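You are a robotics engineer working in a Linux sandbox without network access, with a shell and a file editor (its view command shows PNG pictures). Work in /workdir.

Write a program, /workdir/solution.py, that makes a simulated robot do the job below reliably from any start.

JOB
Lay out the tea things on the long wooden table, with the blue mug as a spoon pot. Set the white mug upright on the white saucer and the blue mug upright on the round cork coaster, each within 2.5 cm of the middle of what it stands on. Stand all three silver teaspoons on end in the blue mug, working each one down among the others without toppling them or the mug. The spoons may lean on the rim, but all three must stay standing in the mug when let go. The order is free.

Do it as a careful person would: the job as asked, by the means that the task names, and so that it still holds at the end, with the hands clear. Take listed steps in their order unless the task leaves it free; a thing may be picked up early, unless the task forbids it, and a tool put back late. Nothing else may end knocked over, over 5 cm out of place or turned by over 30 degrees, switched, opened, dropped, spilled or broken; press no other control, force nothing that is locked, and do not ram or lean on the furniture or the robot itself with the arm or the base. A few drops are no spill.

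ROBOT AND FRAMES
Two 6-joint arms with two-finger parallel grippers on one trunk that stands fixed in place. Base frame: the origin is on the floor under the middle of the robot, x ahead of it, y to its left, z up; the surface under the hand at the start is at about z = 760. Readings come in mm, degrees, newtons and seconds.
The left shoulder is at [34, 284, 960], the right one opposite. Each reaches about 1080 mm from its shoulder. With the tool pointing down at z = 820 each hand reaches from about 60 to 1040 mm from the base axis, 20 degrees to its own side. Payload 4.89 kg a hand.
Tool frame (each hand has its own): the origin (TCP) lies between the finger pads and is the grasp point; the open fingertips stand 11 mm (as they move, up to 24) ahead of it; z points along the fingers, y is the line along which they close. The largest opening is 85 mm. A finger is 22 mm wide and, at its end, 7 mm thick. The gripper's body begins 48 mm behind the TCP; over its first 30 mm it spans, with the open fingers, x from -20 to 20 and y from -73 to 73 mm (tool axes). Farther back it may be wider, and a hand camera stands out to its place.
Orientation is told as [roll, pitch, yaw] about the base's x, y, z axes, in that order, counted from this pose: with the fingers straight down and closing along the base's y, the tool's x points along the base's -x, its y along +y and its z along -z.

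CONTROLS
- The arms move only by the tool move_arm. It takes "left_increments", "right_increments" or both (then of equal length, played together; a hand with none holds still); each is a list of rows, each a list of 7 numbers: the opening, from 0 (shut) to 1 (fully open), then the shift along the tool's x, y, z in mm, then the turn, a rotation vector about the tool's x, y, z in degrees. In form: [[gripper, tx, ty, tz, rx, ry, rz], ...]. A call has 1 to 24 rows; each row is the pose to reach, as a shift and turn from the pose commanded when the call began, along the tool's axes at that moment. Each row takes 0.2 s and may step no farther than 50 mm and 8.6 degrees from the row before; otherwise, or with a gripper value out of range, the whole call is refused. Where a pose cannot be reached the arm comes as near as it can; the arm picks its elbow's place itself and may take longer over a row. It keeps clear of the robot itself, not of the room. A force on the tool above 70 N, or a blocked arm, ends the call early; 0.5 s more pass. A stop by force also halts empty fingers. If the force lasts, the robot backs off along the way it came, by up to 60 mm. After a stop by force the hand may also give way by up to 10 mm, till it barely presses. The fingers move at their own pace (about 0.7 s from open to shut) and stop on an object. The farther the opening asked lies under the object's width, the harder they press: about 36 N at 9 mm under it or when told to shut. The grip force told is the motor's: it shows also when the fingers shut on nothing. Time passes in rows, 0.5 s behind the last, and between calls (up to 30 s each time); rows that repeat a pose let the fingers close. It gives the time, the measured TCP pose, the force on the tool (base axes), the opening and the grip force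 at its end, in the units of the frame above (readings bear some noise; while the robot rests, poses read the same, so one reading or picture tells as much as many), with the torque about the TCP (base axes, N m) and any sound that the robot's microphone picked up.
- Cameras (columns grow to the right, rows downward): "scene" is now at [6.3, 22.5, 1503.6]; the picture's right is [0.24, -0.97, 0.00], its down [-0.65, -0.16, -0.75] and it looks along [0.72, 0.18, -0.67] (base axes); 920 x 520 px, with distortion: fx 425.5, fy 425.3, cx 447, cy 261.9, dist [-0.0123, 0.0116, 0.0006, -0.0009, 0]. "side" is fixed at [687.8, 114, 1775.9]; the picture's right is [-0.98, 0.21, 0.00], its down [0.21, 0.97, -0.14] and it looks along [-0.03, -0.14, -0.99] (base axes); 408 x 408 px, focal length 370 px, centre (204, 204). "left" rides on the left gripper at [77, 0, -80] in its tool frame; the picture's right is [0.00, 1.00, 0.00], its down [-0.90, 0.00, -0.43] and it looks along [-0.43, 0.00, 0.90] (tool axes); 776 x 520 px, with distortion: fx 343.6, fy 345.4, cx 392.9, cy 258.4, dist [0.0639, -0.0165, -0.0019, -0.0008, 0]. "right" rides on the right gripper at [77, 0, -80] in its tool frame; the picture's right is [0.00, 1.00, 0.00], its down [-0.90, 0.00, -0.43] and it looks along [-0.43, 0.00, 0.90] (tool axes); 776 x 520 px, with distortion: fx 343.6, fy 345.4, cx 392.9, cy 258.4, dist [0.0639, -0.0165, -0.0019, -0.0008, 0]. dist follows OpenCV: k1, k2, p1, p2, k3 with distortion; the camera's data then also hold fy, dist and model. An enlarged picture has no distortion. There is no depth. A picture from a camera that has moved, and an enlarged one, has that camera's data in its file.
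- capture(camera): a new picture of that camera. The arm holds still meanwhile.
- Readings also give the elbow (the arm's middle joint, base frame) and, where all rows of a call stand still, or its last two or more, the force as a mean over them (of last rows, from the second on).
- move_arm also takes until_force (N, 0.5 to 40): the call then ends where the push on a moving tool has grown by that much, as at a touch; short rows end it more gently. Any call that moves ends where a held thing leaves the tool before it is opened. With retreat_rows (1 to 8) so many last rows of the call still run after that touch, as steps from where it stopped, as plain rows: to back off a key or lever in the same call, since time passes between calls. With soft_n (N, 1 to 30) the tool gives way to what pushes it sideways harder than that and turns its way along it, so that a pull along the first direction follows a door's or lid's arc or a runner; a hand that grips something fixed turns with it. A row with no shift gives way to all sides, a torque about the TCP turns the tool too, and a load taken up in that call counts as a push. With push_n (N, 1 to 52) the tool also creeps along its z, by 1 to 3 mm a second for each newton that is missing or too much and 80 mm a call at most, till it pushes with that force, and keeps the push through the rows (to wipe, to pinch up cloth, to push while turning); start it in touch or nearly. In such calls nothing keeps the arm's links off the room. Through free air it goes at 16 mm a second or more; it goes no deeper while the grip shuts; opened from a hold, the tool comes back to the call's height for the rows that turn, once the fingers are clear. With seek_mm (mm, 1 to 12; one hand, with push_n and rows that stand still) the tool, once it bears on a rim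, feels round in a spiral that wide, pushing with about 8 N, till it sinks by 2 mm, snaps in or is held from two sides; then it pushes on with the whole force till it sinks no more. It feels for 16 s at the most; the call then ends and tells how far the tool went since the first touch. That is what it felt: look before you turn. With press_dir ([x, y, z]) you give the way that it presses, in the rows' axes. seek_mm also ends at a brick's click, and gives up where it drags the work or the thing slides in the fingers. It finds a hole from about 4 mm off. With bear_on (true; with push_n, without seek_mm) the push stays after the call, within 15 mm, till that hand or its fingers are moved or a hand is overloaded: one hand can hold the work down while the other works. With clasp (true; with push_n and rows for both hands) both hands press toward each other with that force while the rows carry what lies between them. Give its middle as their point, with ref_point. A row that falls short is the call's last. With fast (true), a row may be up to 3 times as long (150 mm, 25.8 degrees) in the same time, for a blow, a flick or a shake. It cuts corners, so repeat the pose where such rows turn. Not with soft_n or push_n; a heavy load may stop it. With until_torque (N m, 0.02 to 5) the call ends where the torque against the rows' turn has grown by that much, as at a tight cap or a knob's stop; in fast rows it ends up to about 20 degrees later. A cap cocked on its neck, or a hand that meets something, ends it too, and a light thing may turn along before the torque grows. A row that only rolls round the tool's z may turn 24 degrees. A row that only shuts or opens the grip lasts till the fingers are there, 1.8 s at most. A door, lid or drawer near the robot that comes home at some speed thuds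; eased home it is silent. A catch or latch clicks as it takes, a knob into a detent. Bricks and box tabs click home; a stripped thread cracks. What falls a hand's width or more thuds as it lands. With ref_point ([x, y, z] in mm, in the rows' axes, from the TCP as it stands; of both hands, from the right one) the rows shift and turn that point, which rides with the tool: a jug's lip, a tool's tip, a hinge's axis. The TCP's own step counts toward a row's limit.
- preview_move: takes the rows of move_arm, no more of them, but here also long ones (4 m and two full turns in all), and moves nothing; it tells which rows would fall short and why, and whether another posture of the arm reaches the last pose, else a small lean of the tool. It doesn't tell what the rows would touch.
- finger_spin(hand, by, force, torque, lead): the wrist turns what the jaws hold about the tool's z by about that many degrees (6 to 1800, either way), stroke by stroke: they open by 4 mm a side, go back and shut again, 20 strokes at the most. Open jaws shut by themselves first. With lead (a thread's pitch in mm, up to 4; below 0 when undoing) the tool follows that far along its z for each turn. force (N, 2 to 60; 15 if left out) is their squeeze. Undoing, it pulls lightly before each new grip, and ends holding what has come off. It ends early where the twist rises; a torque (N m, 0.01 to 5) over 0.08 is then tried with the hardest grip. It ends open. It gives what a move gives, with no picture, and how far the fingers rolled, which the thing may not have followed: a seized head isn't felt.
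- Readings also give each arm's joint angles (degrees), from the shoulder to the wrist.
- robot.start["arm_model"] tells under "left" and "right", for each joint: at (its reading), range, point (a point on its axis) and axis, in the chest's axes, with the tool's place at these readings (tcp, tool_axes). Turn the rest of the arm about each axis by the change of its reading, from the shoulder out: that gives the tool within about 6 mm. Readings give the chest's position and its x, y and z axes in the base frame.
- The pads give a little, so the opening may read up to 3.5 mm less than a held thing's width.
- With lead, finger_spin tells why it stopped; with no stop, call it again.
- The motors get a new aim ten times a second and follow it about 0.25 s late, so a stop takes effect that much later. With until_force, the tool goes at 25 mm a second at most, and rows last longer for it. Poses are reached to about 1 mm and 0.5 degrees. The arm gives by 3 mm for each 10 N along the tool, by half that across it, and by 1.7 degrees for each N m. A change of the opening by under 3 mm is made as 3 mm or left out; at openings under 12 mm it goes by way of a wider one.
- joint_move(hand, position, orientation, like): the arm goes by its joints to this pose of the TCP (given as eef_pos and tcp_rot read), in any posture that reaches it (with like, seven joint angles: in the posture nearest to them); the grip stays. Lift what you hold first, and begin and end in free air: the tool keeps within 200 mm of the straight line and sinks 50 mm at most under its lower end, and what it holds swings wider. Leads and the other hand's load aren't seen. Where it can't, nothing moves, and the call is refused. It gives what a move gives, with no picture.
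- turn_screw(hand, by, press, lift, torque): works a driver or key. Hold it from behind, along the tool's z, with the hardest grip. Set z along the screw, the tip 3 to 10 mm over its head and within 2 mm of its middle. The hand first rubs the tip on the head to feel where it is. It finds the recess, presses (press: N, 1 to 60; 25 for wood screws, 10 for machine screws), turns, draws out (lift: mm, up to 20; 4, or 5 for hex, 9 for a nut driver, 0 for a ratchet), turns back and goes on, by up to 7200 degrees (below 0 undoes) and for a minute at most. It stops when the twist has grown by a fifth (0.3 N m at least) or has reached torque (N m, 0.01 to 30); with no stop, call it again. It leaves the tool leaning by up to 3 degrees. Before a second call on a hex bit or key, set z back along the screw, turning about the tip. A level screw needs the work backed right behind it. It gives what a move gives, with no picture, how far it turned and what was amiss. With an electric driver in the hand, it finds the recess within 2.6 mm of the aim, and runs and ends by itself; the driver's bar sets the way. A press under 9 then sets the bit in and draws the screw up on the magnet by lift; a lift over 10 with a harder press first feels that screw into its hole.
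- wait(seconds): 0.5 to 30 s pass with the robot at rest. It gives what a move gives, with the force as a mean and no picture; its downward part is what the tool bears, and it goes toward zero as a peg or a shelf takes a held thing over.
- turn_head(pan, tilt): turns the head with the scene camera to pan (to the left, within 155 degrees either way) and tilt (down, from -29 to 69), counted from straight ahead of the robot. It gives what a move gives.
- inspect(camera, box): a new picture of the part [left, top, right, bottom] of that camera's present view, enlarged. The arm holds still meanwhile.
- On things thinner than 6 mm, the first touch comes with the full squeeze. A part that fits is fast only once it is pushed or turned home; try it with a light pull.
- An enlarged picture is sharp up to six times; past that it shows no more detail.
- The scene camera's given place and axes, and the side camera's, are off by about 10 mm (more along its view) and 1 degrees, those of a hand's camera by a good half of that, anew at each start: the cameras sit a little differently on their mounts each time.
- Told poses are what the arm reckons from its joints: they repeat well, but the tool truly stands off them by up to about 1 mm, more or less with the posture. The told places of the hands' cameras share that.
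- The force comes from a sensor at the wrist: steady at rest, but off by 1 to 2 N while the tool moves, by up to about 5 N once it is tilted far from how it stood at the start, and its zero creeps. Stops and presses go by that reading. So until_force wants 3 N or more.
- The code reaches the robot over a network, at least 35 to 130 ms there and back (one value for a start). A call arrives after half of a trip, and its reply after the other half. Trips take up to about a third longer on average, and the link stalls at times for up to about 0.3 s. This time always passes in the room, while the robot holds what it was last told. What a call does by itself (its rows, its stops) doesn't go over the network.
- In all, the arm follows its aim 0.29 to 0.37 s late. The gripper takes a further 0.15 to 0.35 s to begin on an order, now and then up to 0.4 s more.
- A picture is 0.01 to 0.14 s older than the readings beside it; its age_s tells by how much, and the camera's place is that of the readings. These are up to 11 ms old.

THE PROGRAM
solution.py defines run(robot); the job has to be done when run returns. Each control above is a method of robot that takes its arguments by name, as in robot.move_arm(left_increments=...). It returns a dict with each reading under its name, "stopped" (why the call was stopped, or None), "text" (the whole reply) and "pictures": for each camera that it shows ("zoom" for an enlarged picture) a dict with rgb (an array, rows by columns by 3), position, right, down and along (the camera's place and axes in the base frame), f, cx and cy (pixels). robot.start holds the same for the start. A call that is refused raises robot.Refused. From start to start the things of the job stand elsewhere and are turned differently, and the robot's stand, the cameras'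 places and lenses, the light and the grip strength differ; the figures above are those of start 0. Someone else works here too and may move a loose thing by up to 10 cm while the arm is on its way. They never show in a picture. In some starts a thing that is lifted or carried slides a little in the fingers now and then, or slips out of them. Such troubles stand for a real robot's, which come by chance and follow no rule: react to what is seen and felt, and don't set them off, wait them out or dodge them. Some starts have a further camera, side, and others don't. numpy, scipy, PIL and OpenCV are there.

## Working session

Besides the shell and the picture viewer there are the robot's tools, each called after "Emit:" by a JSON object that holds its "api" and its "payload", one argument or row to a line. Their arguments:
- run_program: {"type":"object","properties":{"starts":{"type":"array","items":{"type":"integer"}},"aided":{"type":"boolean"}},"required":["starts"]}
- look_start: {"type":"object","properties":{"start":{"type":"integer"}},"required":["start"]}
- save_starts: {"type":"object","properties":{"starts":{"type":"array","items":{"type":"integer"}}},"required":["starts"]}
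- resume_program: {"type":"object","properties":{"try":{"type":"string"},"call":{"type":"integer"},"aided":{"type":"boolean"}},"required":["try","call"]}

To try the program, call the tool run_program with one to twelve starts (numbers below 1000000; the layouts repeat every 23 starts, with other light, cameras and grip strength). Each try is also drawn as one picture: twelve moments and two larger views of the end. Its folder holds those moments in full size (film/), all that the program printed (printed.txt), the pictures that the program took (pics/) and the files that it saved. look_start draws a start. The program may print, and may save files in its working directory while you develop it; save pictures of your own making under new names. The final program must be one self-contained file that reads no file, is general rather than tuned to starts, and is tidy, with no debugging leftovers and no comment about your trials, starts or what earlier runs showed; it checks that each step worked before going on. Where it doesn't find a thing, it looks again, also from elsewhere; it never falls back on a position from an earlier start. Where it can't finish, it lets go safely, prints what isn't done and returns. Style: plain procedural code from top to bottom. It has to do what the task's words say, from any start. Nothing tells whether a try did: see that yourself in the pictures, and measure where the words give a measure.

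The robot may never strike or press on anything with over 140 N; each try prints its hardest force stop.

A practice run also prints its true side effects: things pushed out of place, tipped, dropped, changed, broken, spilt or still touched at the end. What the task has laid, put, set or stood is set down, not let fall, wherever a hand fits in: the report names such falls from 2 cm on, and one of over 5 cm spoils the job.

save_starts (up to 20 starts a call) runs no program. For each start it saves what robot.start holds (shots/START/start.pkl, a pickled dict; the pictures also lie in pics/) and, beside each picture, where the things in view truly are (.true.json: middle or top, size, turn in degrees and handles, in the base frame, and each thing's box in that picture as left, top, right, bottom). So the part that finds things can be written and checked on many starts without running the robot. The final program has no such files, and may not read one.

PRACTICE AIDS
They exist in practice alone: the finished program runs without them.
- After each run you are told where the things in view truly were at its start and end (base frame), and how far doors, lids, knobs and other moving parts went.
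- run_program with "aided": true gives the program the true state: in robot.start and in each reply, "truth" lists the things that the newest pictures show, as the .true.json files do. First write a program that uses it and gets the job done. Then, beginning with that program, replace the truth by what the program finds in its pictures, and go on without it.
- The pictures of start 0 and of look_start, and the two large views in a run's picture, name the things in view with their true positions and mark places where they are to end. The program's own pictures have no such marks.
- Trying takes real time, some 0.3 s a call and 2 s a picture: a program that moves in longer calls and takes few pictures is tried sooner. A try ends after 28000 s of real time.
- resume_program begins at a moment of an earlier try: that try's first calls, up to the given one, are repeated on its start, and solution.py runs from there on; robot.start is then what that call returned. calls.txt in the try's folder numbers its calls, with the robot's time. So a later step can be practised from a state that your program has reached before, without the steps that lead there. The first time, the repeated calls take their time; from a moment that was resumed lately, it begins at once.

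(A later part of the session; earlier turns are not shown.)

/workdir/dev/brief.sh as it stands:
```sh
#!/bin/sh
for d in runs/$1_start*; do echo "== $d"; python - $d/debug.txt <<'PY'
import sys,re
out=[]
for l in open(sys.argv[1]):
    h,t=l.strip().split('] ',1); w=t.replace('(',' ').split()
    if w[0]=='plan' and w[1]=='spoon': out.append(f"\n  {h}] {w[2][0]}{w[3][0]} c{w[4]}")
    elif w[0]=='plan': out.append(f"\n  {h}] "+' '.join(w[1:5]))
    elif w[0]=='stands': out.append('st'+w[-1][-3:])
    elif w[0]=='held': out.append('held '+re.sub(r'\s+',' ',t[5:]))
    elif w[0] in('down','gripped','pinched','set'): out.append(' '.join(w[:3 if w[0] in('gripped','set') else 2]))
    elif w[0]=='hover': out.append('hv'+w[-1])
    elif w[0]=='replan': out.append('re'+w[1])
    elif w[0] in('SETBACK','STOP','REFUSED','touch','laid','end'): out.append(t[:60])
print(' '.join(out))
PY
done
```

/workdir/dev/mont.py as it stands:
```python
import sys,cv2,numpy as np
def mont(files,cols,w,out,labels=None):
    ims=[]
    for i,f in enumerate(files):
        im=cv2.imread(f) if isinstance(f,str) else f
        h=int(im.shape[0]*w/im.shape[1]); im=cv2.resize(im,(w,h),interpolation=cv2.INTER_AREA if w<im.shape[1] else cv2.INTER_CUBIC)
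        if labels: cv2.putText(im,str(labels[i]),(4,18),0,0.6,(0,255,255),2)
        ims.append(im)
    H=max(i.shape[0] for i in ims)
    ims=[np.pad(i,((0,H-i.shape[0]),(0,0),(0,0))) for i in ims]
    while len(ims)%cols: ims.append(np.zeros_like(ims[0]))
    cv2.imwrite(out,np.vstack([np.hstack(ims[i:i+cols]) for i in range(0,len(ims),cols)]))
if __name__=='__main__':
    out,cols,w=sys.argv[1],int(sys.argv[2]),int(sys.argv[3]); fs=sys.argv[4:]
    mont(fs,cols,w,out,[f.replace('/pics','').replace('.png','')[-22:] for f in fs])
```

```bash
cd /workdir; cat src/d_move.py src/e_job.py
```

```text
# ---------------------------------------------------------------- moving

def send(robot, hand, positions, axes, **guards):
    """Take the tool through these poses. Tells why it stopped short, or None."""
    for first in range(0, len(positions), 24):
        p, frame = tool_pose(hand)
        shifts = (positions[first:first + 24] - p) @ frame
        turns = Rotation.from_matrix(frame.T @ axes[first:first + 24]).as_rotvec(degrees=True)
        rows = np.column_stack([np.full(len(shifts), opening[hand] / FULL_OPEN), shifts, turns])
        try:
            if note(robot.move_arm(**{hand + "_increments": rows.tolist()}, **guards))["stopped"]:
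                return state["stopped"]
        except robot.Refused as refusal:
            debug("REFUSED", refusal)
            return str(refusal)
    return None


def glide(robot, hand, positions, axes=None, step=25.0, **guards):
    """Go in straight lines through one or more poses, by about step mm a row."""
    p, frame = tool_pose(hand)
    positions = np.vstack([p, positions])
    axes = np.broadcast_to(frame if axes is None else axes, (len(positions) - 1, 3, 3))
    frames = Rotation.from_matrix(np.concatenate([frame[None], axes]))
    lengths = np.maximum(np.linalg.norm(np.diff(positions, axis=0), axis=1) / step,
                         np.degrees((frames[:-1].inv() * frames[1:]).magnitude()) / 4)
    marks = np.r_[0, np.cumsum(np.ceil(lengths + 1e-6))]
    rows = np.arange(1, marks[-1] + 1)
    return send(robot, hand, np.column_stack([np.interp(rows, marks, part) for part in positions.T]),
                Slerp(marks, frames)(rows).as_matrix(), **guards)


def swing(robot, hand, postures, step=42.0):
    """Go through these postures, with the joints turning evenly between them."""
    corners = np.vstack([joints(hand), postures])
    q = np.concatenate([np.linspace(a, b, 400) for a, b in zip(corners, corners[1:])])
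    p, axes, _ = forward_kinematics(hand, q)
    frames = Rotation.from_matrix(axes)
    lengths = np.maximum(np.linalg.norm(np.diff(p, axis=0), axis=1) / step,
                         np.degrees((frames[:-1].inv() * frames[1:]).magnitude()) / (step / 6))
    total = np.cumsum(lengths)
    rows = np.minimum(np.searchsorted(total, np.linspace(0, total[-1], int(total[-1]) + 2)[1:]) + 1, len(q) - 1)
    return send(robot, hand, p[rows], axes[rows])


def travel(robot, hand, goal, load=NO_SPHERES):
    """Go to a posture by a clear route. Tells whether the arm got there."""
    for _ in range(3):
        corners = plan_route(hand, goal, load)
        if corners is not None:
            stopped = swing(robot, hand, corners[1:], 28.0 if len(load) else 42.0)
            return not stopped and np.abs(joints(hand) - goal).max() < 8
    return False


def set_grip(robot, hand, width):
    opening[hand] = width
    note(robot.move_arm(**{hand + "_increments": [[width / FULL_OPEN, 0, 0, 0, 0, 0, 0]] * 2}))


def lower(robot, hand, p, beyond, step=2.0):
    """Go straight down until something is touched, at most beyond mm under p. Tells the height over p."""
    glide(robot, hand, p - beyond * UP, step=step, until_force=3.0)
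    return tool_pose(hand)[0][2] - p[2]


def rise(robot, hand, height, **guards):
    return glide(robot, hand, tool_pose(hand)[0] + height * UP, **guards)


def holds(hand):
    return opening[hand] == 0 and 1.5 < grip_width(hand) < 16


def high_posture(hand, x, y, z, yaw):
    """The posture for a pose with the fingers down, given for the right hand and mirrored for the left."""
    return inverse_kinematics(hand, np.array([x, y, z]) * MIRROR[hand], tool_axes(yaw * MIRROR[hand][1]))


def park(robot, hand):
    """Take a hand out of the way, high up on its own side."""
    goal = high_posture(hand, 400, -350, 1200, 0)
    if np.abs(joints(hand) - goal).max() > 2 and not (room and travel(robot, hand, goal)):
        rise(robot, hand, max(1150 - tool_pose(hand)[0][2], 0))
        swing(robot, hand, goal)


# ---------------------------------------------------------------- looking

SURVEY_POSES = ((450, -130, 0), (660, -80, -80), (750, -130, 0), (740, -230, 80), (760, -200, 150), (520, -280, 90))
SURVEY_SHIFTS = ((0, 0, 0, 0), (-50, 40, -20, 4), (25, -20, -45, -4))
KIND_OF = {"white mug": "mug", "blue mug": "mug", "saucer": "saucer", "coaster": "coaster"}
MUG_OUTLINE = np.array([(*(MUG_RADIUS + 3) * heading(a)[:2], z) for a in range(0, 360, 20) for z in (2, MUG_HEIGHT + 3)])
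CLOSE_SPAN = 220.0
head = {}                                   # the head camera's whole picture, for aiming enlarged ones


def snap(robot, camera, box=None):
    """A picture, with the spheres of the robot as it stood."""
    if box is None:
        picture = robot.capture(camera=camera)["pictures"][camera]
    else:
        picture = robot.inspect(camera=camera, box=[int(edge) for edge in box])["pictures"]["zoom"]
    body = [arm_spheres(hand, joints(hand), grip_width(hand))[:FINGER_SPHERES if hand == camera else None] for hand in HANDS]
    return dict(picture, camera=camera, robot=np.concatenate(body))


def enlarged(robot, picture, point, span):
    """A picture from the same camera that takes in about span mm round the point."""
    size = np.array(picture["rgb"].shape[1::-1], float)
    zoom = np.clip(size[1] * np.linalg.norm(point - picture["position"]) / picture["f"] / span, 1.0, 6.0)
    corner = np.clip(np.ravel(project(picture, point[None])) - size / zoom / 2, 0, size - size / zoom)
    return snap(robot, picture["camera"], np.r_[corner, corner + size / zoom])


def hand_view(robot, hand, point, close):
    picture = snap(robot, hand)
    return make_view(enlarged(robot, picture, point, CLOSE_SPAN) if close else picture)


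def look(robot, point, close=False):
    """Views of a point from the head and from each hand that has it in sight."""
    views = [make_view(enlarged(robot, head, point, CLOSE_SPAN if close else 2 * CLOSE_SPAN))]
    for hand in HANDS:
        p, axes = tool_pose(hand)
        x, y, z = (point - p) @ axes - CAMERA_PLACE
        if 0 < z < 600 and -1.3 < x / z < 0.3 and abs(y / z) < 1.0:
            views.append(hand_view(robot, hand, point, close and z > 180))
    return views


def watch(robot, hand, point, busy, side=None):
    """Set the idle hand where it sees the point and is out of the other arm's way."""
    busy = np.vstack([joints(OTHER[hand]), busy])
    goal = plan_view(hand, point, busy, side)
    opening[hand] = FULL_OPEN
    if goal is None or not travel(robot, hand, goal):
        park(robot, hand)


def without(views, names):
    """The views with the named mugs masked."""
    masked = [dict(view, seen=view["seen"].copy()) for view in views]
    for view in masked:
        for name in names:
            blank_out(view, things[name] + MUG_OUTLINE)
    return masked


def locate(views, name, reach):
    """Bring a mug's or stand's place up to date, if it shows within reach of where it was."""
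    kind, guess = KIND_OF[name], things[name]
    if kind != "mug":
        views = without(views, [mug for mug in STAND_OF if mug in things])
    for attempt in range(2):
        place, score, shown = fit_round(views, kind, guess, 10)
        debug("locate", name, place, score, shown)
        if score > (0.5 if kind == "mug" else 0.42) and shown > 0.35 and flat_distance(place, guess) < 9:
            things[name] = place
            return True
        guess = round_candidates(views, kind, things[name], reach, guess[2])[0][0]
    return False


def look_into_mug(robot, expected):
    """Find the spoons that stand in the blue mug, from more sides if fewer show. Tells whether all were seen."""
    point, views = things["blue mug"] + 110 * UP, []
    facing = bearing(sum((frame[:, 0] for _, frame in standing), -0.01 * unit(point)))
    for low, high in ((20, 60), (75, 115), (0, 90)):
        for hand in HANDS:
            sides = heading(facing + np.array([-1, 1]) * random.uniform(low, high))
            side = sides[(sides @ (ARM_BASE * MIRROR[hand] - ARM_BASE * MIRROR[OTHER[hand]])).argmax()]
            watch(robot, hand, point, joints(OTHER[hand]), unit(side + 0.8 * UP))
            views.append(hand_view(robot, hand, point, True))
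        overview = [make_view(enlarged(robot, head, point, CLOSE_SPAN))]
        if not locate(views + overview, "blue mug", 12):
            return False
        standing[:] = find_standing(views + overview, expected)
        if len(standing) == expected:
            return True
    return False


def survey(robot, number):
    """Look over the whole table from many sides, each time from other places, and find everything anew."""
    dx, dy, spin, pan = SURVEY_SHIFTS[number % len(SURVEY_SHIFTS)]
    for hand in HANDS:
        opening[hand] = FULL_OPEN
        park(robot, hand)
    note(robot.turn_head(pan=pan, tilt=50))
    head.update(snap(robot, "scene"))
    pictures = [dict(head), enlarged(robot, head, AREA_MIDDLE, 600)]
    for hand in HANDS:
        for x, y, yaw in SURVEY_POSES:
            swing(robot, hand, high_posture(hand, x + dx, y + dy, 1150, yaw + spin))
            pictures.append(snap(robot, hand))
        swing(robot, hand, high_posture(hand, 400, -350, 1200, 0))
    if number == 0:
        for camera in mount_error:
            learn_colours(camera, [picture for picture in pictures if picture["camera"] == camera])
    views = [make_view(picture) for picture in pictures]
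    if number == 0:
        near = [view for view in views if view["camera"] != "scene"]
        marks = [(kind, place) for kind, count in (("mug", 2), ("saucer", 1), ("coaster", 1))
                 for place, _ in round_candidates(near, kind, AREA_MIDDLE, AREA_HALF, slack=10, count=count)]
        calibrate(views, calibrate(views, marks, rough=True), rough=False)
    find_all(views)
    if "blue mug" in things and len(lying) < 3:
        look_into_mug(robot, 3 - len(lying))
    else:
        standing.clear()


def find_all(views):
    things.clear()
    mugs = [fit_round(views, "mug", guess, 8) for guess, _ in round_candidates(views, "mug", AREA_MIDDLE, AREA_HALF, TABLE + 3, 5, 2)]
    debug("mugs", mugs, [blueness(views, place) for place, _, _ in mugs])
    for place, score, _ in mugs:
        if score > 0.5:
            things.setdefault("blue mug" if blueness(views, place) > 0.4 else "white mug", place)
    bare = without(views, list(things))
    for name in STAND_SIZE:
        guess = round_candidates(bare, name, AREA_MIDDLE, AREA_HALF)[0][0]
        place, score, _ = fit_round(bare, name, guess, 6)
        debug("survey", name, place, score)
        if score > 0.4:
            things[name] = place
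    for name in set(STAND_OF) & set(things):
        raised = any(flat_distance(things[name], things[stand]) < 40 for stand in set(STAND_SIZE) & set(things))
        things[name] = fit_round(views, "mug", at_height(things[name], STAND_TOP if raised else TABLE), 5)[0]
        handles[name] = handle_bearing(views, name, things[name])
    lying.clear()
    for place, yaw, score in spoon_candidates(bare, AREA_MIDDLE, AREA_HALF - [40, 140], 4):
        spoon, contrast = max((fit_spoon(bare, place, yaw, over) for over in (False, True)), key=lambda fit: fit[1])
        debug("spoon", spoon[0], yaw, score, contrast)
        if score > 0.4 and contrast > 0.3:
            lying.append(spoon)
    map_room(views)
    debug("things", things, handles)


# ---------------------------------------------------------------- the mugs

def on_stand(name):
    stand = STAND_OF[name]
    return name in things and stand in things and flat_distance(things[name], things[stand]) < 15


def take_mug(robot, name, plan):
    """Pinch a mug's rim. Tells whether the hand has it."""
    hand, planned = plan["hand"], things[name]
    park(robot, hand)
    watch(robot, OTHER[hand], plan["target"], np.vstack([plan["hover"], plan["q"][::2]]))
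    opening[hand] = PINCH_OPEN
    if not travel(robot, hand, plan["hover"]):
        return False
    if not locate(look(robot, planned + MUG_HEIGHT * UP), name, 20) or flat_distance(things[name], planned) > 12:
        return False
    pinch = plan["p"][0] + things[name] - planned
    glide(robot, hand, pinch + (PINCH_HOVER - 15) * UP, plan["axes"][0])
    if lower(robot, hand, pinch, 0, step=4) > 4:
        return False
    set_grip(robot, hand, 0)
    debug("pinched", grip_width(hand))
    plan["p"][1] += things[name] - planned
    return holds(hand)


def carry_mug(robot, name, plan):
    """Carry the held mug to just over its target. Tells whether it is still in the hand."""
    stopped = glide(robot, plan["hand"], plan["p"][1:-1], plan["axes"][1:-1], step=18)
    things[name], handles[name] = plan["target"] + plan["p"][-2] - plan["p"][-1], plan["handle"]
    return holds(plan["hand"]) and not stopped


def place_mug(robot, name):
    """Set a mug on its stand, or on the way to it where no one grip reaches both. Tells whether that worked."""
    stand = STAND_OF[name]
    aside = free_spot((things[name] + things[stand]) / 2, 85, spoon_spheres(lying))
    plan = plan_mug(name, at_height(things[stand], STAND_TOP), HANDS) or plan_mug(name, aside, HANDS)
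    debug("plan", name, plan and (plan["hand"], plan["cost"], plan["gaps"], plan["handle"], plan["target"]))
    if plan is None or not take_mug(robot, name, plan) or not carry_mug(robot, name, plan):
        return False
    hand, target = plan["hand"], plan["target"]
    # The stand may have been moved meanwhile. Where it hasn't, the mug may well hide it.
    while target is not aside and locate(look(robot, target), stand, 130):
        target = at_height(things[stand], STAND_TOP)
        if flat_distance(target, plan["target"]) < 8:
            break
        plan = plan_mug(name, target, [hand], plan["held"]) or plan_mug(name, aside, [hand], plan["held"])
        if plan is None or not carry_mug(robot, name, plan):
            return False
        target = plan["target"]
    rest = plan["p"][-1] + target - plan["target"]
    glide(robot, hand, rest + 16 * UP, plan["axes"][-1], step=4, until_force=3.0)
    height = lower(robot, hand, rest, 10)
    debug("set down", height, grip_width(hand))
    set_grip(robot, hand, PINCH_OPEN - 4)
    rise(robot, hand, PINCH_HOVER, step=12)
    things[name] = target
    views = look(robot, target + MUG_HEIGHT / 2 * UP)
    return not standing and locate(views, name, 20) and (target is aside or on_stand(name))


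# ---------------------------------------------------------------- the spoons

ON_EDGE = 4.8                               # a handle that reads thinner has rolled between the pads


def take_spoon(robot, plan):
    """Pick up a lying spoon. Tells whether the hand has it."""
    hand, planned = plan["hand"], plan["spoon"]
    opening[hand] = 50.0
    if not travel(robot, hand, plan["q"][0]):
        return False
    spoon, contrast = fit_spoon(look(robot, planned[0]), planned[0], bearing(planned[1][:, 0]), face_down(planned))
    debug("hover", spoon[0] - planned[0], bearing(spoon[1][:, 0]) - bearing(planned[1][:, 0]), contrast)
    if contrast < 0.3:
        return False
    p, axes = out_of_frame(spoon, *plan["grip"])
    opening[hand] = SPOON_OPEN
    glide(robot, hand, [p + 60 * UP, p + 55 * UP, p + 26 * UP], axes, step=10)
    height = lower(robot, hand, p, 8)
    if abs(height) > 3.5:
        debug("touch", height)
        return False
    rise(robot, hand, 1.0)
    set_grip(robot, hand, 0)
    debug("gripped", height, grip_width(hand))
    if not holds(hand) or grip_width(hand) < ON_EDGE:
        return False
    lying[:] = [other for other in lying if other is not planned]
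    rise(robot, hand, 35, step=10)
    return holds(hand)


def held_spheres(grip):
    """The spheres of a held spoon in the tool's frame."""
    return placed(SPOON_SPHERES, *in_frame(grip, np.zeros(3), np.eye(3)))


def lay_spoon(robot, hand, grip, q):
    """Lay the held spoon on the table; q ends with the postures just over the place and at it."""
    if not holds(hand) or not travel(robot, hand, q[-2], held_spheres(grip)) or not holds(hand):
        return False
    lower(robot, hand, forward_kinematics(hand, q[-1])[0], 5)
    set_grip(robot, hand, SPOON_OPEN)
    rise(robot, hand, SPOON_HOVER, step=12)
    return True


def shift_spoon(robot):
    """Lay a spoon that can't be taken for the mug at a handier place. Tells whether that worked."""
    plan = min(filter(None, map(plan_shift, lying)), key=lambda plan: plan["cost"], default=None)
    debug("plan shift", plan and (plan["hand"], plan["cost"], plan["gaps"], plan["target"]))
    if plan is None:
        return False
    hand = plan["hand"]
    park(robot, OTHER[hand])
    if not take_spoon(robot, plan) or not lay_spoon(robot, hand, plan["grip"], plan["q_laid"]):
        return False
    spoon, contrast = fit_spoon(look(robot, plan["target"]), plan["target"], plan["yaw"], face_down(plan["spoon"]))
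    debug("laid", spoon[0] - plan["target"], contrast)
    lying.append(spoon)
    return contrast > 0.35


def work_down(robot, hand, grip, choice):
    """Lower the held spoon into the mug, trying its tip beside whatever it meets, or else draw it out again.

    Tells whether it is down.
    """
    over = tool_pose(hand)[0][2]
    for ahead, aside in ((0, 0), (-6, 0), (-2, 6), (-2, -6), (5, 0)):
        nudged = choice + [0, ahead, aside, 0, 0, 0]
        if np.hypot(*nudged[1:3]) > 25 and (ahead or aside):
            continue
        p, axes = (part[0] for part in out_of_frame(chosen_spoons(grip, nudged[None]), *grip))
        glide(robot, hand, at_height(p, tool_pose(hand)[0][2]), axes, step=4, until_force=3.0)
        height = lower(robot, hand, p, 0, step=3)
        debug("down", height, choice[5], grip_width(hand), state[hand + "_force"])
        if height < 4 or not holds(hand):
            return True
        rise(robot, hand, 5)
    rise(robot, hand, over - tool_pose(hand)[0][2], step=8)
    return False


def aim_spoon(robot, hand, grip, insertion):
    """Over the mug, see where it stands and how the spoon sits in the fingers. Tells the grip and a plan to suit."""
    mug, tool = things["blue mug"], tool_pose(hand)
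    views = look(robot, mug + 150 * UP, close=True)
    if not locate(views, "blue mug", 12) or flat_distance(things["blue mug"], mug) > 10:
        return grip, None
    expected = out_of_frame(tool, *in_frame(grip, np.zeros(3), np.eye(3)))
    rolls = (90, -90) if grip_width(hand) < ON_EDGE else (0,)
    spoon, score = max((fit_held(views, expected, tool, roll) for roll in rolls), key=lambda fit: fit[1])
    slid = spoon[0] - expected[0] + (spoon[1] - expected[1]) @ SPOON_TIP
    debug("held", grip_width(hand), score, slid @ tool[1])
    if score > 0.05 and np.linalg.norm(slid) > 4:
        grip = in_frame(spoon, *tool)
    insertion = plan_insertion(hand, grip, insertion["choice"])
    debug("replan", insertion and (insertion["cost"], insertion["gaps"]))
    if insertion is None or swing(robot, hand, insertion["q"][0], 15.0) or not holds(hand):
        return grip, None
    return grip, insertion


def stand_spoon(robot):
    """Stand one more spoon in the blue mug. Tells whether that worked."""
    plan = plan_spoon()
    if plan is None:
        return shift_spoon(robot)
    hand, grip, insertion, mug = plan["hand"], plan["grip"], plan["insertion"], things["blue mug"]
    debug("plan spoon", hand, grip[1][0, 0], plan["cost"], insertion["gaps"])
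    edge_on = insertion["spoon"][1][:, 1]
    edge_on = edge_on * np.sign(edge_on @ (ARM_BASE * MIRROR[OTHER[hand]] - mug))
    park(robot, hand)
    watch(robot, OTHER[hand], mug + 140 * UP, np.vstack([plan["q"][::2], insertion["q"][[5, 6, 0]]]), unit(edge_on + UP))
    if not take_spoon(robot, plan):
        return False
    arrived = travel(robot, hand, insertion["q"][0], held_spheres(grip)) and holds(hand)
    grip, insertion = aim_spoon(robot, hand, grip, insertion) if arrived else (grip, None)
    if insertion is None or not work_down(robot, hand, grip, insertion["choice"]):
        lay_spoon(robot, hand, grip, plan["q"])
        return False
    set_grip(robot, hand, RELEASE_OPEN)
    glide(robot, hand, way_out(*tool_pose(hand)), step=8)
    standing.append(insertion["spoon"])
    return look_into_mug(robot, len(standing))


# ---------------------------------------------------------------- the job

def let_go(robot):
    """Put down gently whatever a hand still holds, and take the hand up."""
    for hand in HANDS:
        p = tool_pose(hand)[0]
        if holds(hand) and p[2] > TABLE + 30:
            lower(robot, hand, at_height(p, TABLE), 0, step=3)
        if opening[hand] == 0:
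            set_grip(robot, hand, SPOON_OPEN)
        if p[2] < TABLE + 170:
            rise(robot, hand, 70, step=12)


def left_to_do():
    """What isn't done, as far as the pictures show."""
    left = [f"the {name} was not found" for name in KIND_OF if name not in things]
    left += [f"the {name} does not stand on the {stand}" for name, stand in STAND_OF.items() if not on_stand(name)]
    if lying or len(standing) < 3:
        left.append(f"{len(standing)} of 3 spoons are seen standing in the blue mug, {len(lying)} lying on the table")
    return left


def next_step(failures):
    """The mug that is to be placed next, or "spoon", or None. What has failed again and again is left."""
    steps = [name for name in ("white mug", "blue mug") if name in things and STAND_OF[name] in things and not on_stand(name)]
    steps += ["spoon"] if lying and "blue mug" in things else []
    return next((step for step in steps if failures.count(step) < (9 if step == "spoon" else 5)), None)


def run(robot):
    note(robot.start)
    failures, idle_looks = [], 0
    for number in range(24):
        survey(robot, number)
        step = next_step(failures)
        idle_looks = 0 if step else idle_looks + 1
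        if not left_to_do() or idle_looks == 3:
            break
        for _ in range(10):
            if step is None:
                break
            if not (stand_spoon(robot) if step == "spoon" else place_mug(robot, step)):
                debug("SETBACK", step, state["stopped"])
                failures.append(step)
                break
            step = next_step(failures)
        let_go(robot)
    for hand in HANDS:
        park(robot, hand)
    print("Not done: " + "; ".join(left_to_do()) if left_to_do() else "The tea things are laid out.")
```

```bash
cd /workdir; sed -n 150,240p src/b_vis.py; cat dev/lg.py; cat runs/013_start19/debug.txt; tail -4 runs/013_start15/debug.txt; tail -5 runs/013_start17/debug.txt; cat /sys/fs/cgroup/memory.max /sys/fs/cgroup/memory.events /sys/fs/cgroup/memory.peak 2>/dev/null; ps aux --sort=-rss | head -5
```

```text
    core = (slice(margin, -margin),) * 2
    return grid[core], (fit * ramp(filled, 0.3, 0.75))[core], shown[core]


def round_candidates(views, kind, centre, half, foot=TABLE, slack=3.0, count=1):
    """The best places for a round thing with their scores; the views may disagree by slack."""
    total, weight = 0.0, 0.0
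    window = np.ones((2 * int(slack / 2) + 1,) * 2)
    for view in views:
        grid, fit, shown = outline_match(view, kind, centre, half, 2.0, foot)
        total, weight = total + cv2.dilate(fit, window), weight + shown
    score = cv2.GaussianBlur(total / np.maximum(weight, max(0.3, 0.25 * len(views))), (0, 0), max(0.5, slack / 4))
    found = []
    for _ in range(count):
        best = np.unravel_index(score.argmax(), score.shape)
        found.append((at_height(grid[best], foot), float(score[best])))
        score[flat_distance(grid, grid[best]) < 60] = -1
    return found


def fit_round(views, kind, guess, half):
    """The exact place near a guess, the score, and how many whole outlines it rests on."""
    total, weight = 0.0, 0.0
    for view in views:
        grid, fit, shown = outline_match(view, kind, guess, half, 0.5, guess[2])
        total, weight = total + fit, weight + shown
    best = np.unravel_index(total.argmax(), total.shape)
    share = np.maximum(total - 0.85 * total[best], 0) * (flat_distance(grid, grid[best]) < 4) + 1e-12
    place = (grid * share[..., None]).sum((0, 1)) / share.sum()
    return at_height(place, guess[2]), float(total[best] / max(weight[best], 0.2)), float(weight[best])


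def calibrate(views, landmarks, rough):
    """Find how each camera sits on its mount, so that all views agree on the round things."""
    cameras = list(mount_error)
    rays = []
    for index, (kind, guess) in enumerate(landmarks):
        for view in views:
            start = guess
            if rough:
                start = round_candidates([view], kind, guess, 90 if view["camera"] == "scene" else 30, slack=0)[0][0]
            place, score, shown = fit_round([view], kind, start, 6)
            if score > 0.5 and shown > 0.8:
                eye, axes = camera_frame(view)
                rays.append((index, view, (place + ROUND[kind][0] * UP - eye) @ axes))
    spread = np.concatenate([[7, 7, 10, 1, 1, 1]] + [[4, 4, 6, 0.4, 0.4, 0.4]] * 2)
    first = np.concatenate([mount_error[camera] for camera in cameras] + [guess[:2] for _, guess in landmarks])

    def misfit(x):
        errors, places = x[:18].reshape(3, 6), x[18:].reshape(-1, 2)
        misses = []
        for index, view, ray in rays:
            eye, axes = camera_frame(view, errors[cameras.index(view["camera"])])
            ray = axes @ ray
            hit = eye + ray * (TABLE + ROUND[landmarks[index][0]][0] - eye[2]) / ray[2]
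            misses += list((hit[:2] - places[index]) * 900 / np.linalg.norm(ray))
        return np.concatenate([misses, x[:18] / spread, (x[18:] - first[18:]) / 50])

    x = least_squares(misfit, first, loss="soft_l1").x
    x = least_squares(misfit, x, loss="cauchy", f_scale=2.0).x
    mount_error.update(zip(cameras, x[:18].reshape(3, 6)))
    for view in views:
        mask_robot(view)
    return [(kind, at_height(place, TABLE)) for (kind, _), place in zip(landmarks, x[18:].reshape(-1, 2))]


def colour_share(views, points, colour):
    """How much of the points (along their last axis) shows in that colour, over all views."""
    total, weight = 0.0, 0.0
    for view in views:
        value, seen = sample(view, points, colour, "seen")
        total, weight = total + (value * seen).sum(-1), weight + seen.sum(-1)
    return total / np.maximum(weight, 1.0)


def blueness(views, foot):
    """How blue a mug's outer wall is, on the sides that face the cameras."""
    shares = []
    for view in views:
        eye = camera_frame(view)[0]
        if flat_distance(eye, foot) > MUG_RADIUS + 0.15 * (eye[2] - foot[2]):
            wall = MUG_RADIUS * heading(bearing(eye - foot) + np.linspace(-35, 35, 8))
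            points = (foot + wall + np.arange(25, 75, 10)[:, None, None] * UP).reshape(1, -1, 3)
            blue, seen = sample(view, points, "blue", "seen")
            if seen.mean() > 0.3:
                shares.append((blue * seen).sum() / seen.sum())
    return float(np.mean(shares)) if shares else 0.5


HANDLE_LOOP = np.array([(56, 79), (64, 77), (70, 69), (72, 59), (70, 48), (65, 38), (57, 29)], float)

import sys,pickle,glob,time,json
sys.path.insert(0,'dev')
from mont import mont
for f in sorted(glob.glob('src/*.py')): exec(compile(open(f).read(),f,'exec'))
np.set_printoptions(precision=1,suppress=True,linewidth=170)
def debug(*a): pass
def getlog(run):
    D=pickle.load(open(glob.glob(f'runs/{run}*')[-1]+'/log.pkl' if '_' not in run else f'runs/{run}/log.pkl','rb'))
    colour_reference.update(D['colours']); room.update(D['room']); mount_error.update(D['log'][-1]['mount'])
    for e in D['log']: e['picture']['rgb']=cv2.imdecode(e['picture']['rgb'],1)
    return D['log']
def at(e):
    state.update(e['state']); things.clear(); things.update(e['things']); handles.update(e['handles']); lying[:]=e['lying']; standing[:]=e['standing']; opening.update(e['opening'])
def bgr(e): return e['picture']['rgb'][...,::-1].copy()
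if __name__=='__main__':
    L=getlog(sys.argv[1]); ks=[int(k) for k in sys.argv[4:]]
    mont([bgr(L[k]) for k in ks],int(sys.argv[2]),int(sys.argv[3]),'dev/m1.png',[f"{k} {L[k]['picture']['camera']}" for k in ks])
[33 50.4 p14] mugs (([562.6 -74.6 763. ] 0.87 10.17) ([ 873.8 -241.9  763. ] 0.94 9.01)) (0.00 0.90)
[33 50.4 p14] survey saucer [ 700.2 -263.9  760. ] 0.98
[33 50.4 p14] survey coaster [911.1 -60.4 760. ] 0.94
[72 143.2 p32] locate blue mug [895.3 -13.9 766. ] 0.99 2.73
[72 143.2 p32] plan spoon left 1.00 4.35 [  4.7   6.3 993.5  11.8 -11.6   7.3   4.2  30.    2.5  10.9]
[78 162.0 p35] hover [-2.5 -0.   0. ] 0.00 0.63
[82 171.1 p35] gripped -0.90 8.50
[193 383.4 p80] spoon [ 756.8 -427.   775.1] 116.00 0.35 0.12
[193 383.4 p80] spoon [ 673.5 -254.9  760. ] 128.00 0.28 0.10
[193 383.4 p80] spoon [ 682.2 -184.6  775.1] 32.00 0.28 0.17
[193 383.4 p80] spoon [ 707.1 -178.7  775.1] 172.00 0.28 0.16
[193 383.4 p80] things blue mug:[918.1   0.6 766. ] white mug:[ 699.4 -214.2  766. ] saucer:[ 700.5 -215.2  760. ] coaster:[918.2   2.6 760. ] white mug:-117.00 blue mug:-120.00
USER       PID %CPU %MEM    VSZ   RSS TTY      STAT START   TIME COMMAND
root         1  0.5  0.3  65648 13448 ?        S<Ll 04:57   1:11 /process_api --firecracker-init --addr 0.0.0.0:2024 --max-ws-buffer-size 32768 --block-local-connections --log-vsock-port 5002 --control-vsock-port 5001 --listen-vsock-port 2024 --tcp-readiness-only --auth-required
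agent     4445  0.0  0.1   7112  4188 ?        R    08:47   0:00 ps aux --sort=-rss
agent      435  0.0  0.0   5940  3372 ?        Ss   04:57   0:00 bash /dev/fd/3
```

```bash
cd /workdir; sh dev/brief.sh 013; ls -la --time-style=full-iso runs/013_start*/debug.txt runs/013_start*/printed.txt
```

```text
== runs/013_start11

  [33 50.0 p14] white mug left 2.40 pinched 7.00 set down 0.90 
  [53 112.4 p23] blue mug right 3.58 SETBACK blue mug None 
  [92 186.2 p40] blue mug right 3.72 pinched 6.70 set down -0.20 
  [111 245.6 p48] l1 c4.53 hv0.68 gripped -0.40 8.00 held 8.00 0.30 [-1.3 -1.6 -0.4] re3.73 down -0.58 st.58 
  [142 310.8 p60] l1 c4.04 hv0.86 gripped -0.60 8.00 held 8.00 0.19 [-0.2 -0.1 -1.2] re3.84 down 0.38 st.76 st.62 
  [171 368.0 p72] l1 c4.59 hv0.66 gripped -0.50 8.00 held 8.00 0.16 [-1.5 0.3 -2.3] re5.06 down -0.48 st.67 st.61 st.49 st.78 st.76 st.58 end 913.56
== runs/013_start12

  [33 51.1 p14] white mug left 1.72 SETBACK white mug None 
  [74 155.2 p31] white mug left 1.60 pinched 5.50 set down 0.43 
  [93 217.0 p39] blue mug left 6.29 pinched 7.90 set down 0.50 
  [112 256.1 p46] l1 c4.33 hv0.81 gripped -0.30 8.40 held 8.40 0.18 [-0.9 0.6 -0.3] re3.84 down -0.03 st.44 
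  [143 322.7 p58] l- c4.23 hv0.80 gripped -0.10 8.40 held 8.40 0.29 [-1. -1.8 0.7] re3.83 down -0.48 st.60 st.48 
  [172 384.3 p69] l1 c6.10 hv0.77 gripped -0.20 8.40 held 8.40 0.26 [0.3 1.2 0.9] re5.56 down -0.13 st.52 st.50 st.34 st.50 st.39 st.38 end 918.90
== runs/013_start13

  [33 52.0 p14] white mug right 1.78 pinched 5.50 set down 1.81 
  [52 109.8 p23] blue mug right 3.49 pinched 6.60 set down 0.62 
  [72 142.8 p32] l1 c4.14 hv0.72 gripped 0.20 8.20 held 8.20 0.29 [-2.4 -0.2 1.4] re3.70 down -0.18 st.64 
  [102 204.4 p44] l- c4.40 hv0.85 gripped 0.00 8.20 held 8.20 0.13 [ 2.6 1.8 -0.3] re3.87 down -0.74 st.55 st.36 
  [131 267.2 p55] l- c7.39 hv0.90 gripped -0.10 8.20 held 8.20 0.21 [ 1.4 -0.3 1.1] re5.34 down -0.11 st.77 st.58 st.47 st.67 st.60 st.60 end 759.45
== runs/013_start15

  [33 52.1 p14] white mug right 1.53 pinched 6.30 set down 2.70 
  [52 109.4 p23] blue mug right 3.78 pinched 6.30 set down 0.75 
  [72 143.2 p32] l1 c4.35 hv0.63 gripped -0.90 8.50
== runs/013_start16

  [33 48.5 p14] white mug right 1.74 pinched 5.20 set down 0.81 
  [52 105.7 p23] blue mug right 4.45 SETBACK blue mug None 
  [90 170.4 p40] blue mug right 4.07 pinched 6.90 set down 0.09 
  [109 228.3 p49] l- c4.38 hv0.93 gripped -0.10 8.40 held 8.40 0.28 [ 0.6 -0.6 0.3] re3.91 down 0.28 st.65 
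  [139 294.4 p60] l- c7.12 hv0.67 gripped -0.20 8.00 held 8.00 0.29 [ 1.7 -0.4 1.1] re6.27 down -0.33 st.52 st.45 
  [166 354.7 p70] l1 c7.37 hv0.61 gripped -0.20 8.40 held 8.40 0.23 [-0.2 -0.4 0.8] re7.59 down -0.63 st.71 st.62 st.48 st.64 st.66 st.50 end 890.25
== runs/013_start17

  [33 50.6 p14] white mug right 1.66 pinched 6.30 set down 0.17 
  [51 108.6 p22] blue mug right 4.45 pinched 7.30 set down 0.81 
  [72 145.4 p31] l1 c4.33 hv0.61 gripped 0.00 8.00 held 8.00 0.22 [-1.4 -1.6 0.2] re3.79 down 0.50 st.65 
  [102 205.3 p43] l1 c4.19 hv0.80 gripped -0.30 8.40 held 8.40 0.17 [-1.1 -1.1 5.7] re3.60 down -0.13 st.59 st.54 
  [132 269.0 p55] l- c3.96 hv0.81 gripped -0.10 8.00 held 8.00 0.17 [ 3.4 1.6 -0.3] re3.85 down 0.34 st.71 st.45 st.47
== runs/013_start19

== runs/013_start20

  [33 51.7 p14] white mug left 1.66 pinched 0.00 SETBACK white mug None 
  [75 161.1 p30] white mug right 1.97 pinched 5.50 set down 0.84 
  [93 219.3 p38] blue mug right 5.84 pinched 7.50 set down 0.55 
  [113 252.7 p47] l1 c3.88 hv0.85 gripped -0.10 8.40 held 8.40 0.26 [ 1.6 -1.4 -0.3] re3.68 down 0.05 st.52 
  [143 322.7 p58] l1 c4.20 hv0.58 gripped 0.00 8.40 held 8.40 0.22 [ 1.6 -1. 0.3] re4.19 down -0.23 st.70 st.64 
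  [171 378.8 p69] l1 c6.03 hv0.83 gripped 0.10 8.40 held 8.40 0.21 [-0.2 0.1 -1.4] re6.13 down 0.77 st.90 st.79 st.65 st.73 st.75 st.60 end 910.06
== runs/013_start21

  [33 50.2 p14] white mug right 1.77 pinched 5.30 set down 4.01 
  [52 107.0 p23] blue mug right 3.90 SETBACK blue mug None 
  [90 173.2 p40] blue mug right 3.35 pinched 6.70 set down 0.80 
  [109 233.6 p49] l1 c4.33 hv0.81 gripped 0.20 8.40 held 8.40 0.23 [-0.3 1.8 2.3] re3.56 down 0.26 st.54 
  [139 293.1 p61] l- c3.91 hv0.92 gripped 0.30 8.40 held 8.40 0.08 [-0.3 1.6 0.3] re3.80 down -0.01 st.71 st.60 
  [167 353.6 p72] l- c4.60 hv0.80 gripped 0.30 8.10 held 8.10 0.12 [-0.8 -1.2 -0.2] re4.12 down -0.62 st.69 st.58 st.36 st.81 st.70 st.53 end 885.54
== runs/013_start31

  [33 48.1 p14] white mug right 1.76 pinched 6.10 set down 1.71 
  [52 104.5 p23] blue mug left 2.09 pinched 5.10 set down 3.91 
  [73 137.8 p32] r- c5.00 hv0.81 gripped 0.00 8.00 held 8.00 0.11 [ 7.8 -1.3 -0.2] re9.36 down -0.02 st.48 
  [101 193.3 p43] l- c4.79 hv0.79 gripped -0.50 8.30 held 8.30 0.12 [-1.9 1.7 -1.1] re4.61 down 0.17 st.41 st.43 
  [130 260.4 p54] r1 c6.09 hv0.81 gripped -0.10 8.30 held 8.00 0.13 [-1.4 1.8 10. ] re4.99 down -0.32 st.38 st.40 st.20 st.24 st.20 st.17 end 797.72
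-rw-r--r-- 1 agent agent 5007 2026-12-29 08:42:28.791338806 +0000 runs/013_start11/debug.txt
-rw-r--r-- 1 agent agent   29 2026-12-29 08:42:28.777023169 +0000 runs/013_start11/printed.txt
-rw-r--r-- 1 agent agent 5011 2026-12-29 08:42:37.267339164 +0000 runs/013_start12/debug.txt
-rw-r--r-- 1 agent agent   29 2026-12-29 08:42:37.251059400 +0000 runs/013_start12/printed.txt
-rw-r--r-- 1 agent agent 4107 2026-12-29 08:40:18.963333330 +0000 runs/013_start13/debug.txt
-rw-r--r-- 1 agent agent   29 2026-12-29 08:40:18.947900088 +0000 runs/013_start13/printed.txt
-rw-r--r-- 1 agent agent 1485 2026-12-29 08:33:54.455317112 +0000 runs/013_start15/debug.txt
-rw-r--r-- 1 agent agent    0 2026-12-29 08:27:38.953008698 +0000 runs/013_start15/printed.txt
-rw-r--r-- 1 agent agent 5031 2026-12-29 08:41:46.227337011 +0000 runs/013_start16/debug.txt
-rw-r--r-- 1 agent agent   29 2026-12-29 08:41:46.191337009 +0000 runs/013_start16/printed.txt
-rw-r--r-- 1 agent agent 3825 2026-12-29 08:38:51.639329647 +0000 runs/013_start17/debug.txt
-rw-r--r-- 1 agent agent    0 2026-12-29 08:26:56.083299466 +0000 runs/013_start17/printed.txt
-rw-r--r-- 1 agent agent  211 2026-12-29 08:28:58.643304636 +0000 runs/013_start19/debug.txt
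-rw-r--r-- 1 agent agent    0 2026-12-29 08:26:53.491165831 +0000 runs/013_start19/printed.txt
-rw-r--r-- 1 agent agent 4950 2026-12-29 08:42:26.379338705 +0000 runs/013_start20/debug.txt
-rw-r--r-- 1 agent agent   29 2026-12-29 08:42:26.364180483 +0000 runs/013_start20/printed.txt
-rw-r--r-- 1 agent agent 4987 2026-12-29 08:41:57.575337490 +0000 runs/013_start21/debug.txt
-rw-r--r-- 1 agent agent   29 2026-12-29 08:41:57.563395303 +0000 runs/013_start21/printed.txt
-rw-r--r-- 1 agent agent 4099 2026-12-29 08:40:12.471333056 +0000 runs/013_start31/debug.txt
-rw-r--r-- 1 agent agent   29 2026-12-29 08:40:12.455702525 +0000 runs/013_start31/printed.txt
```

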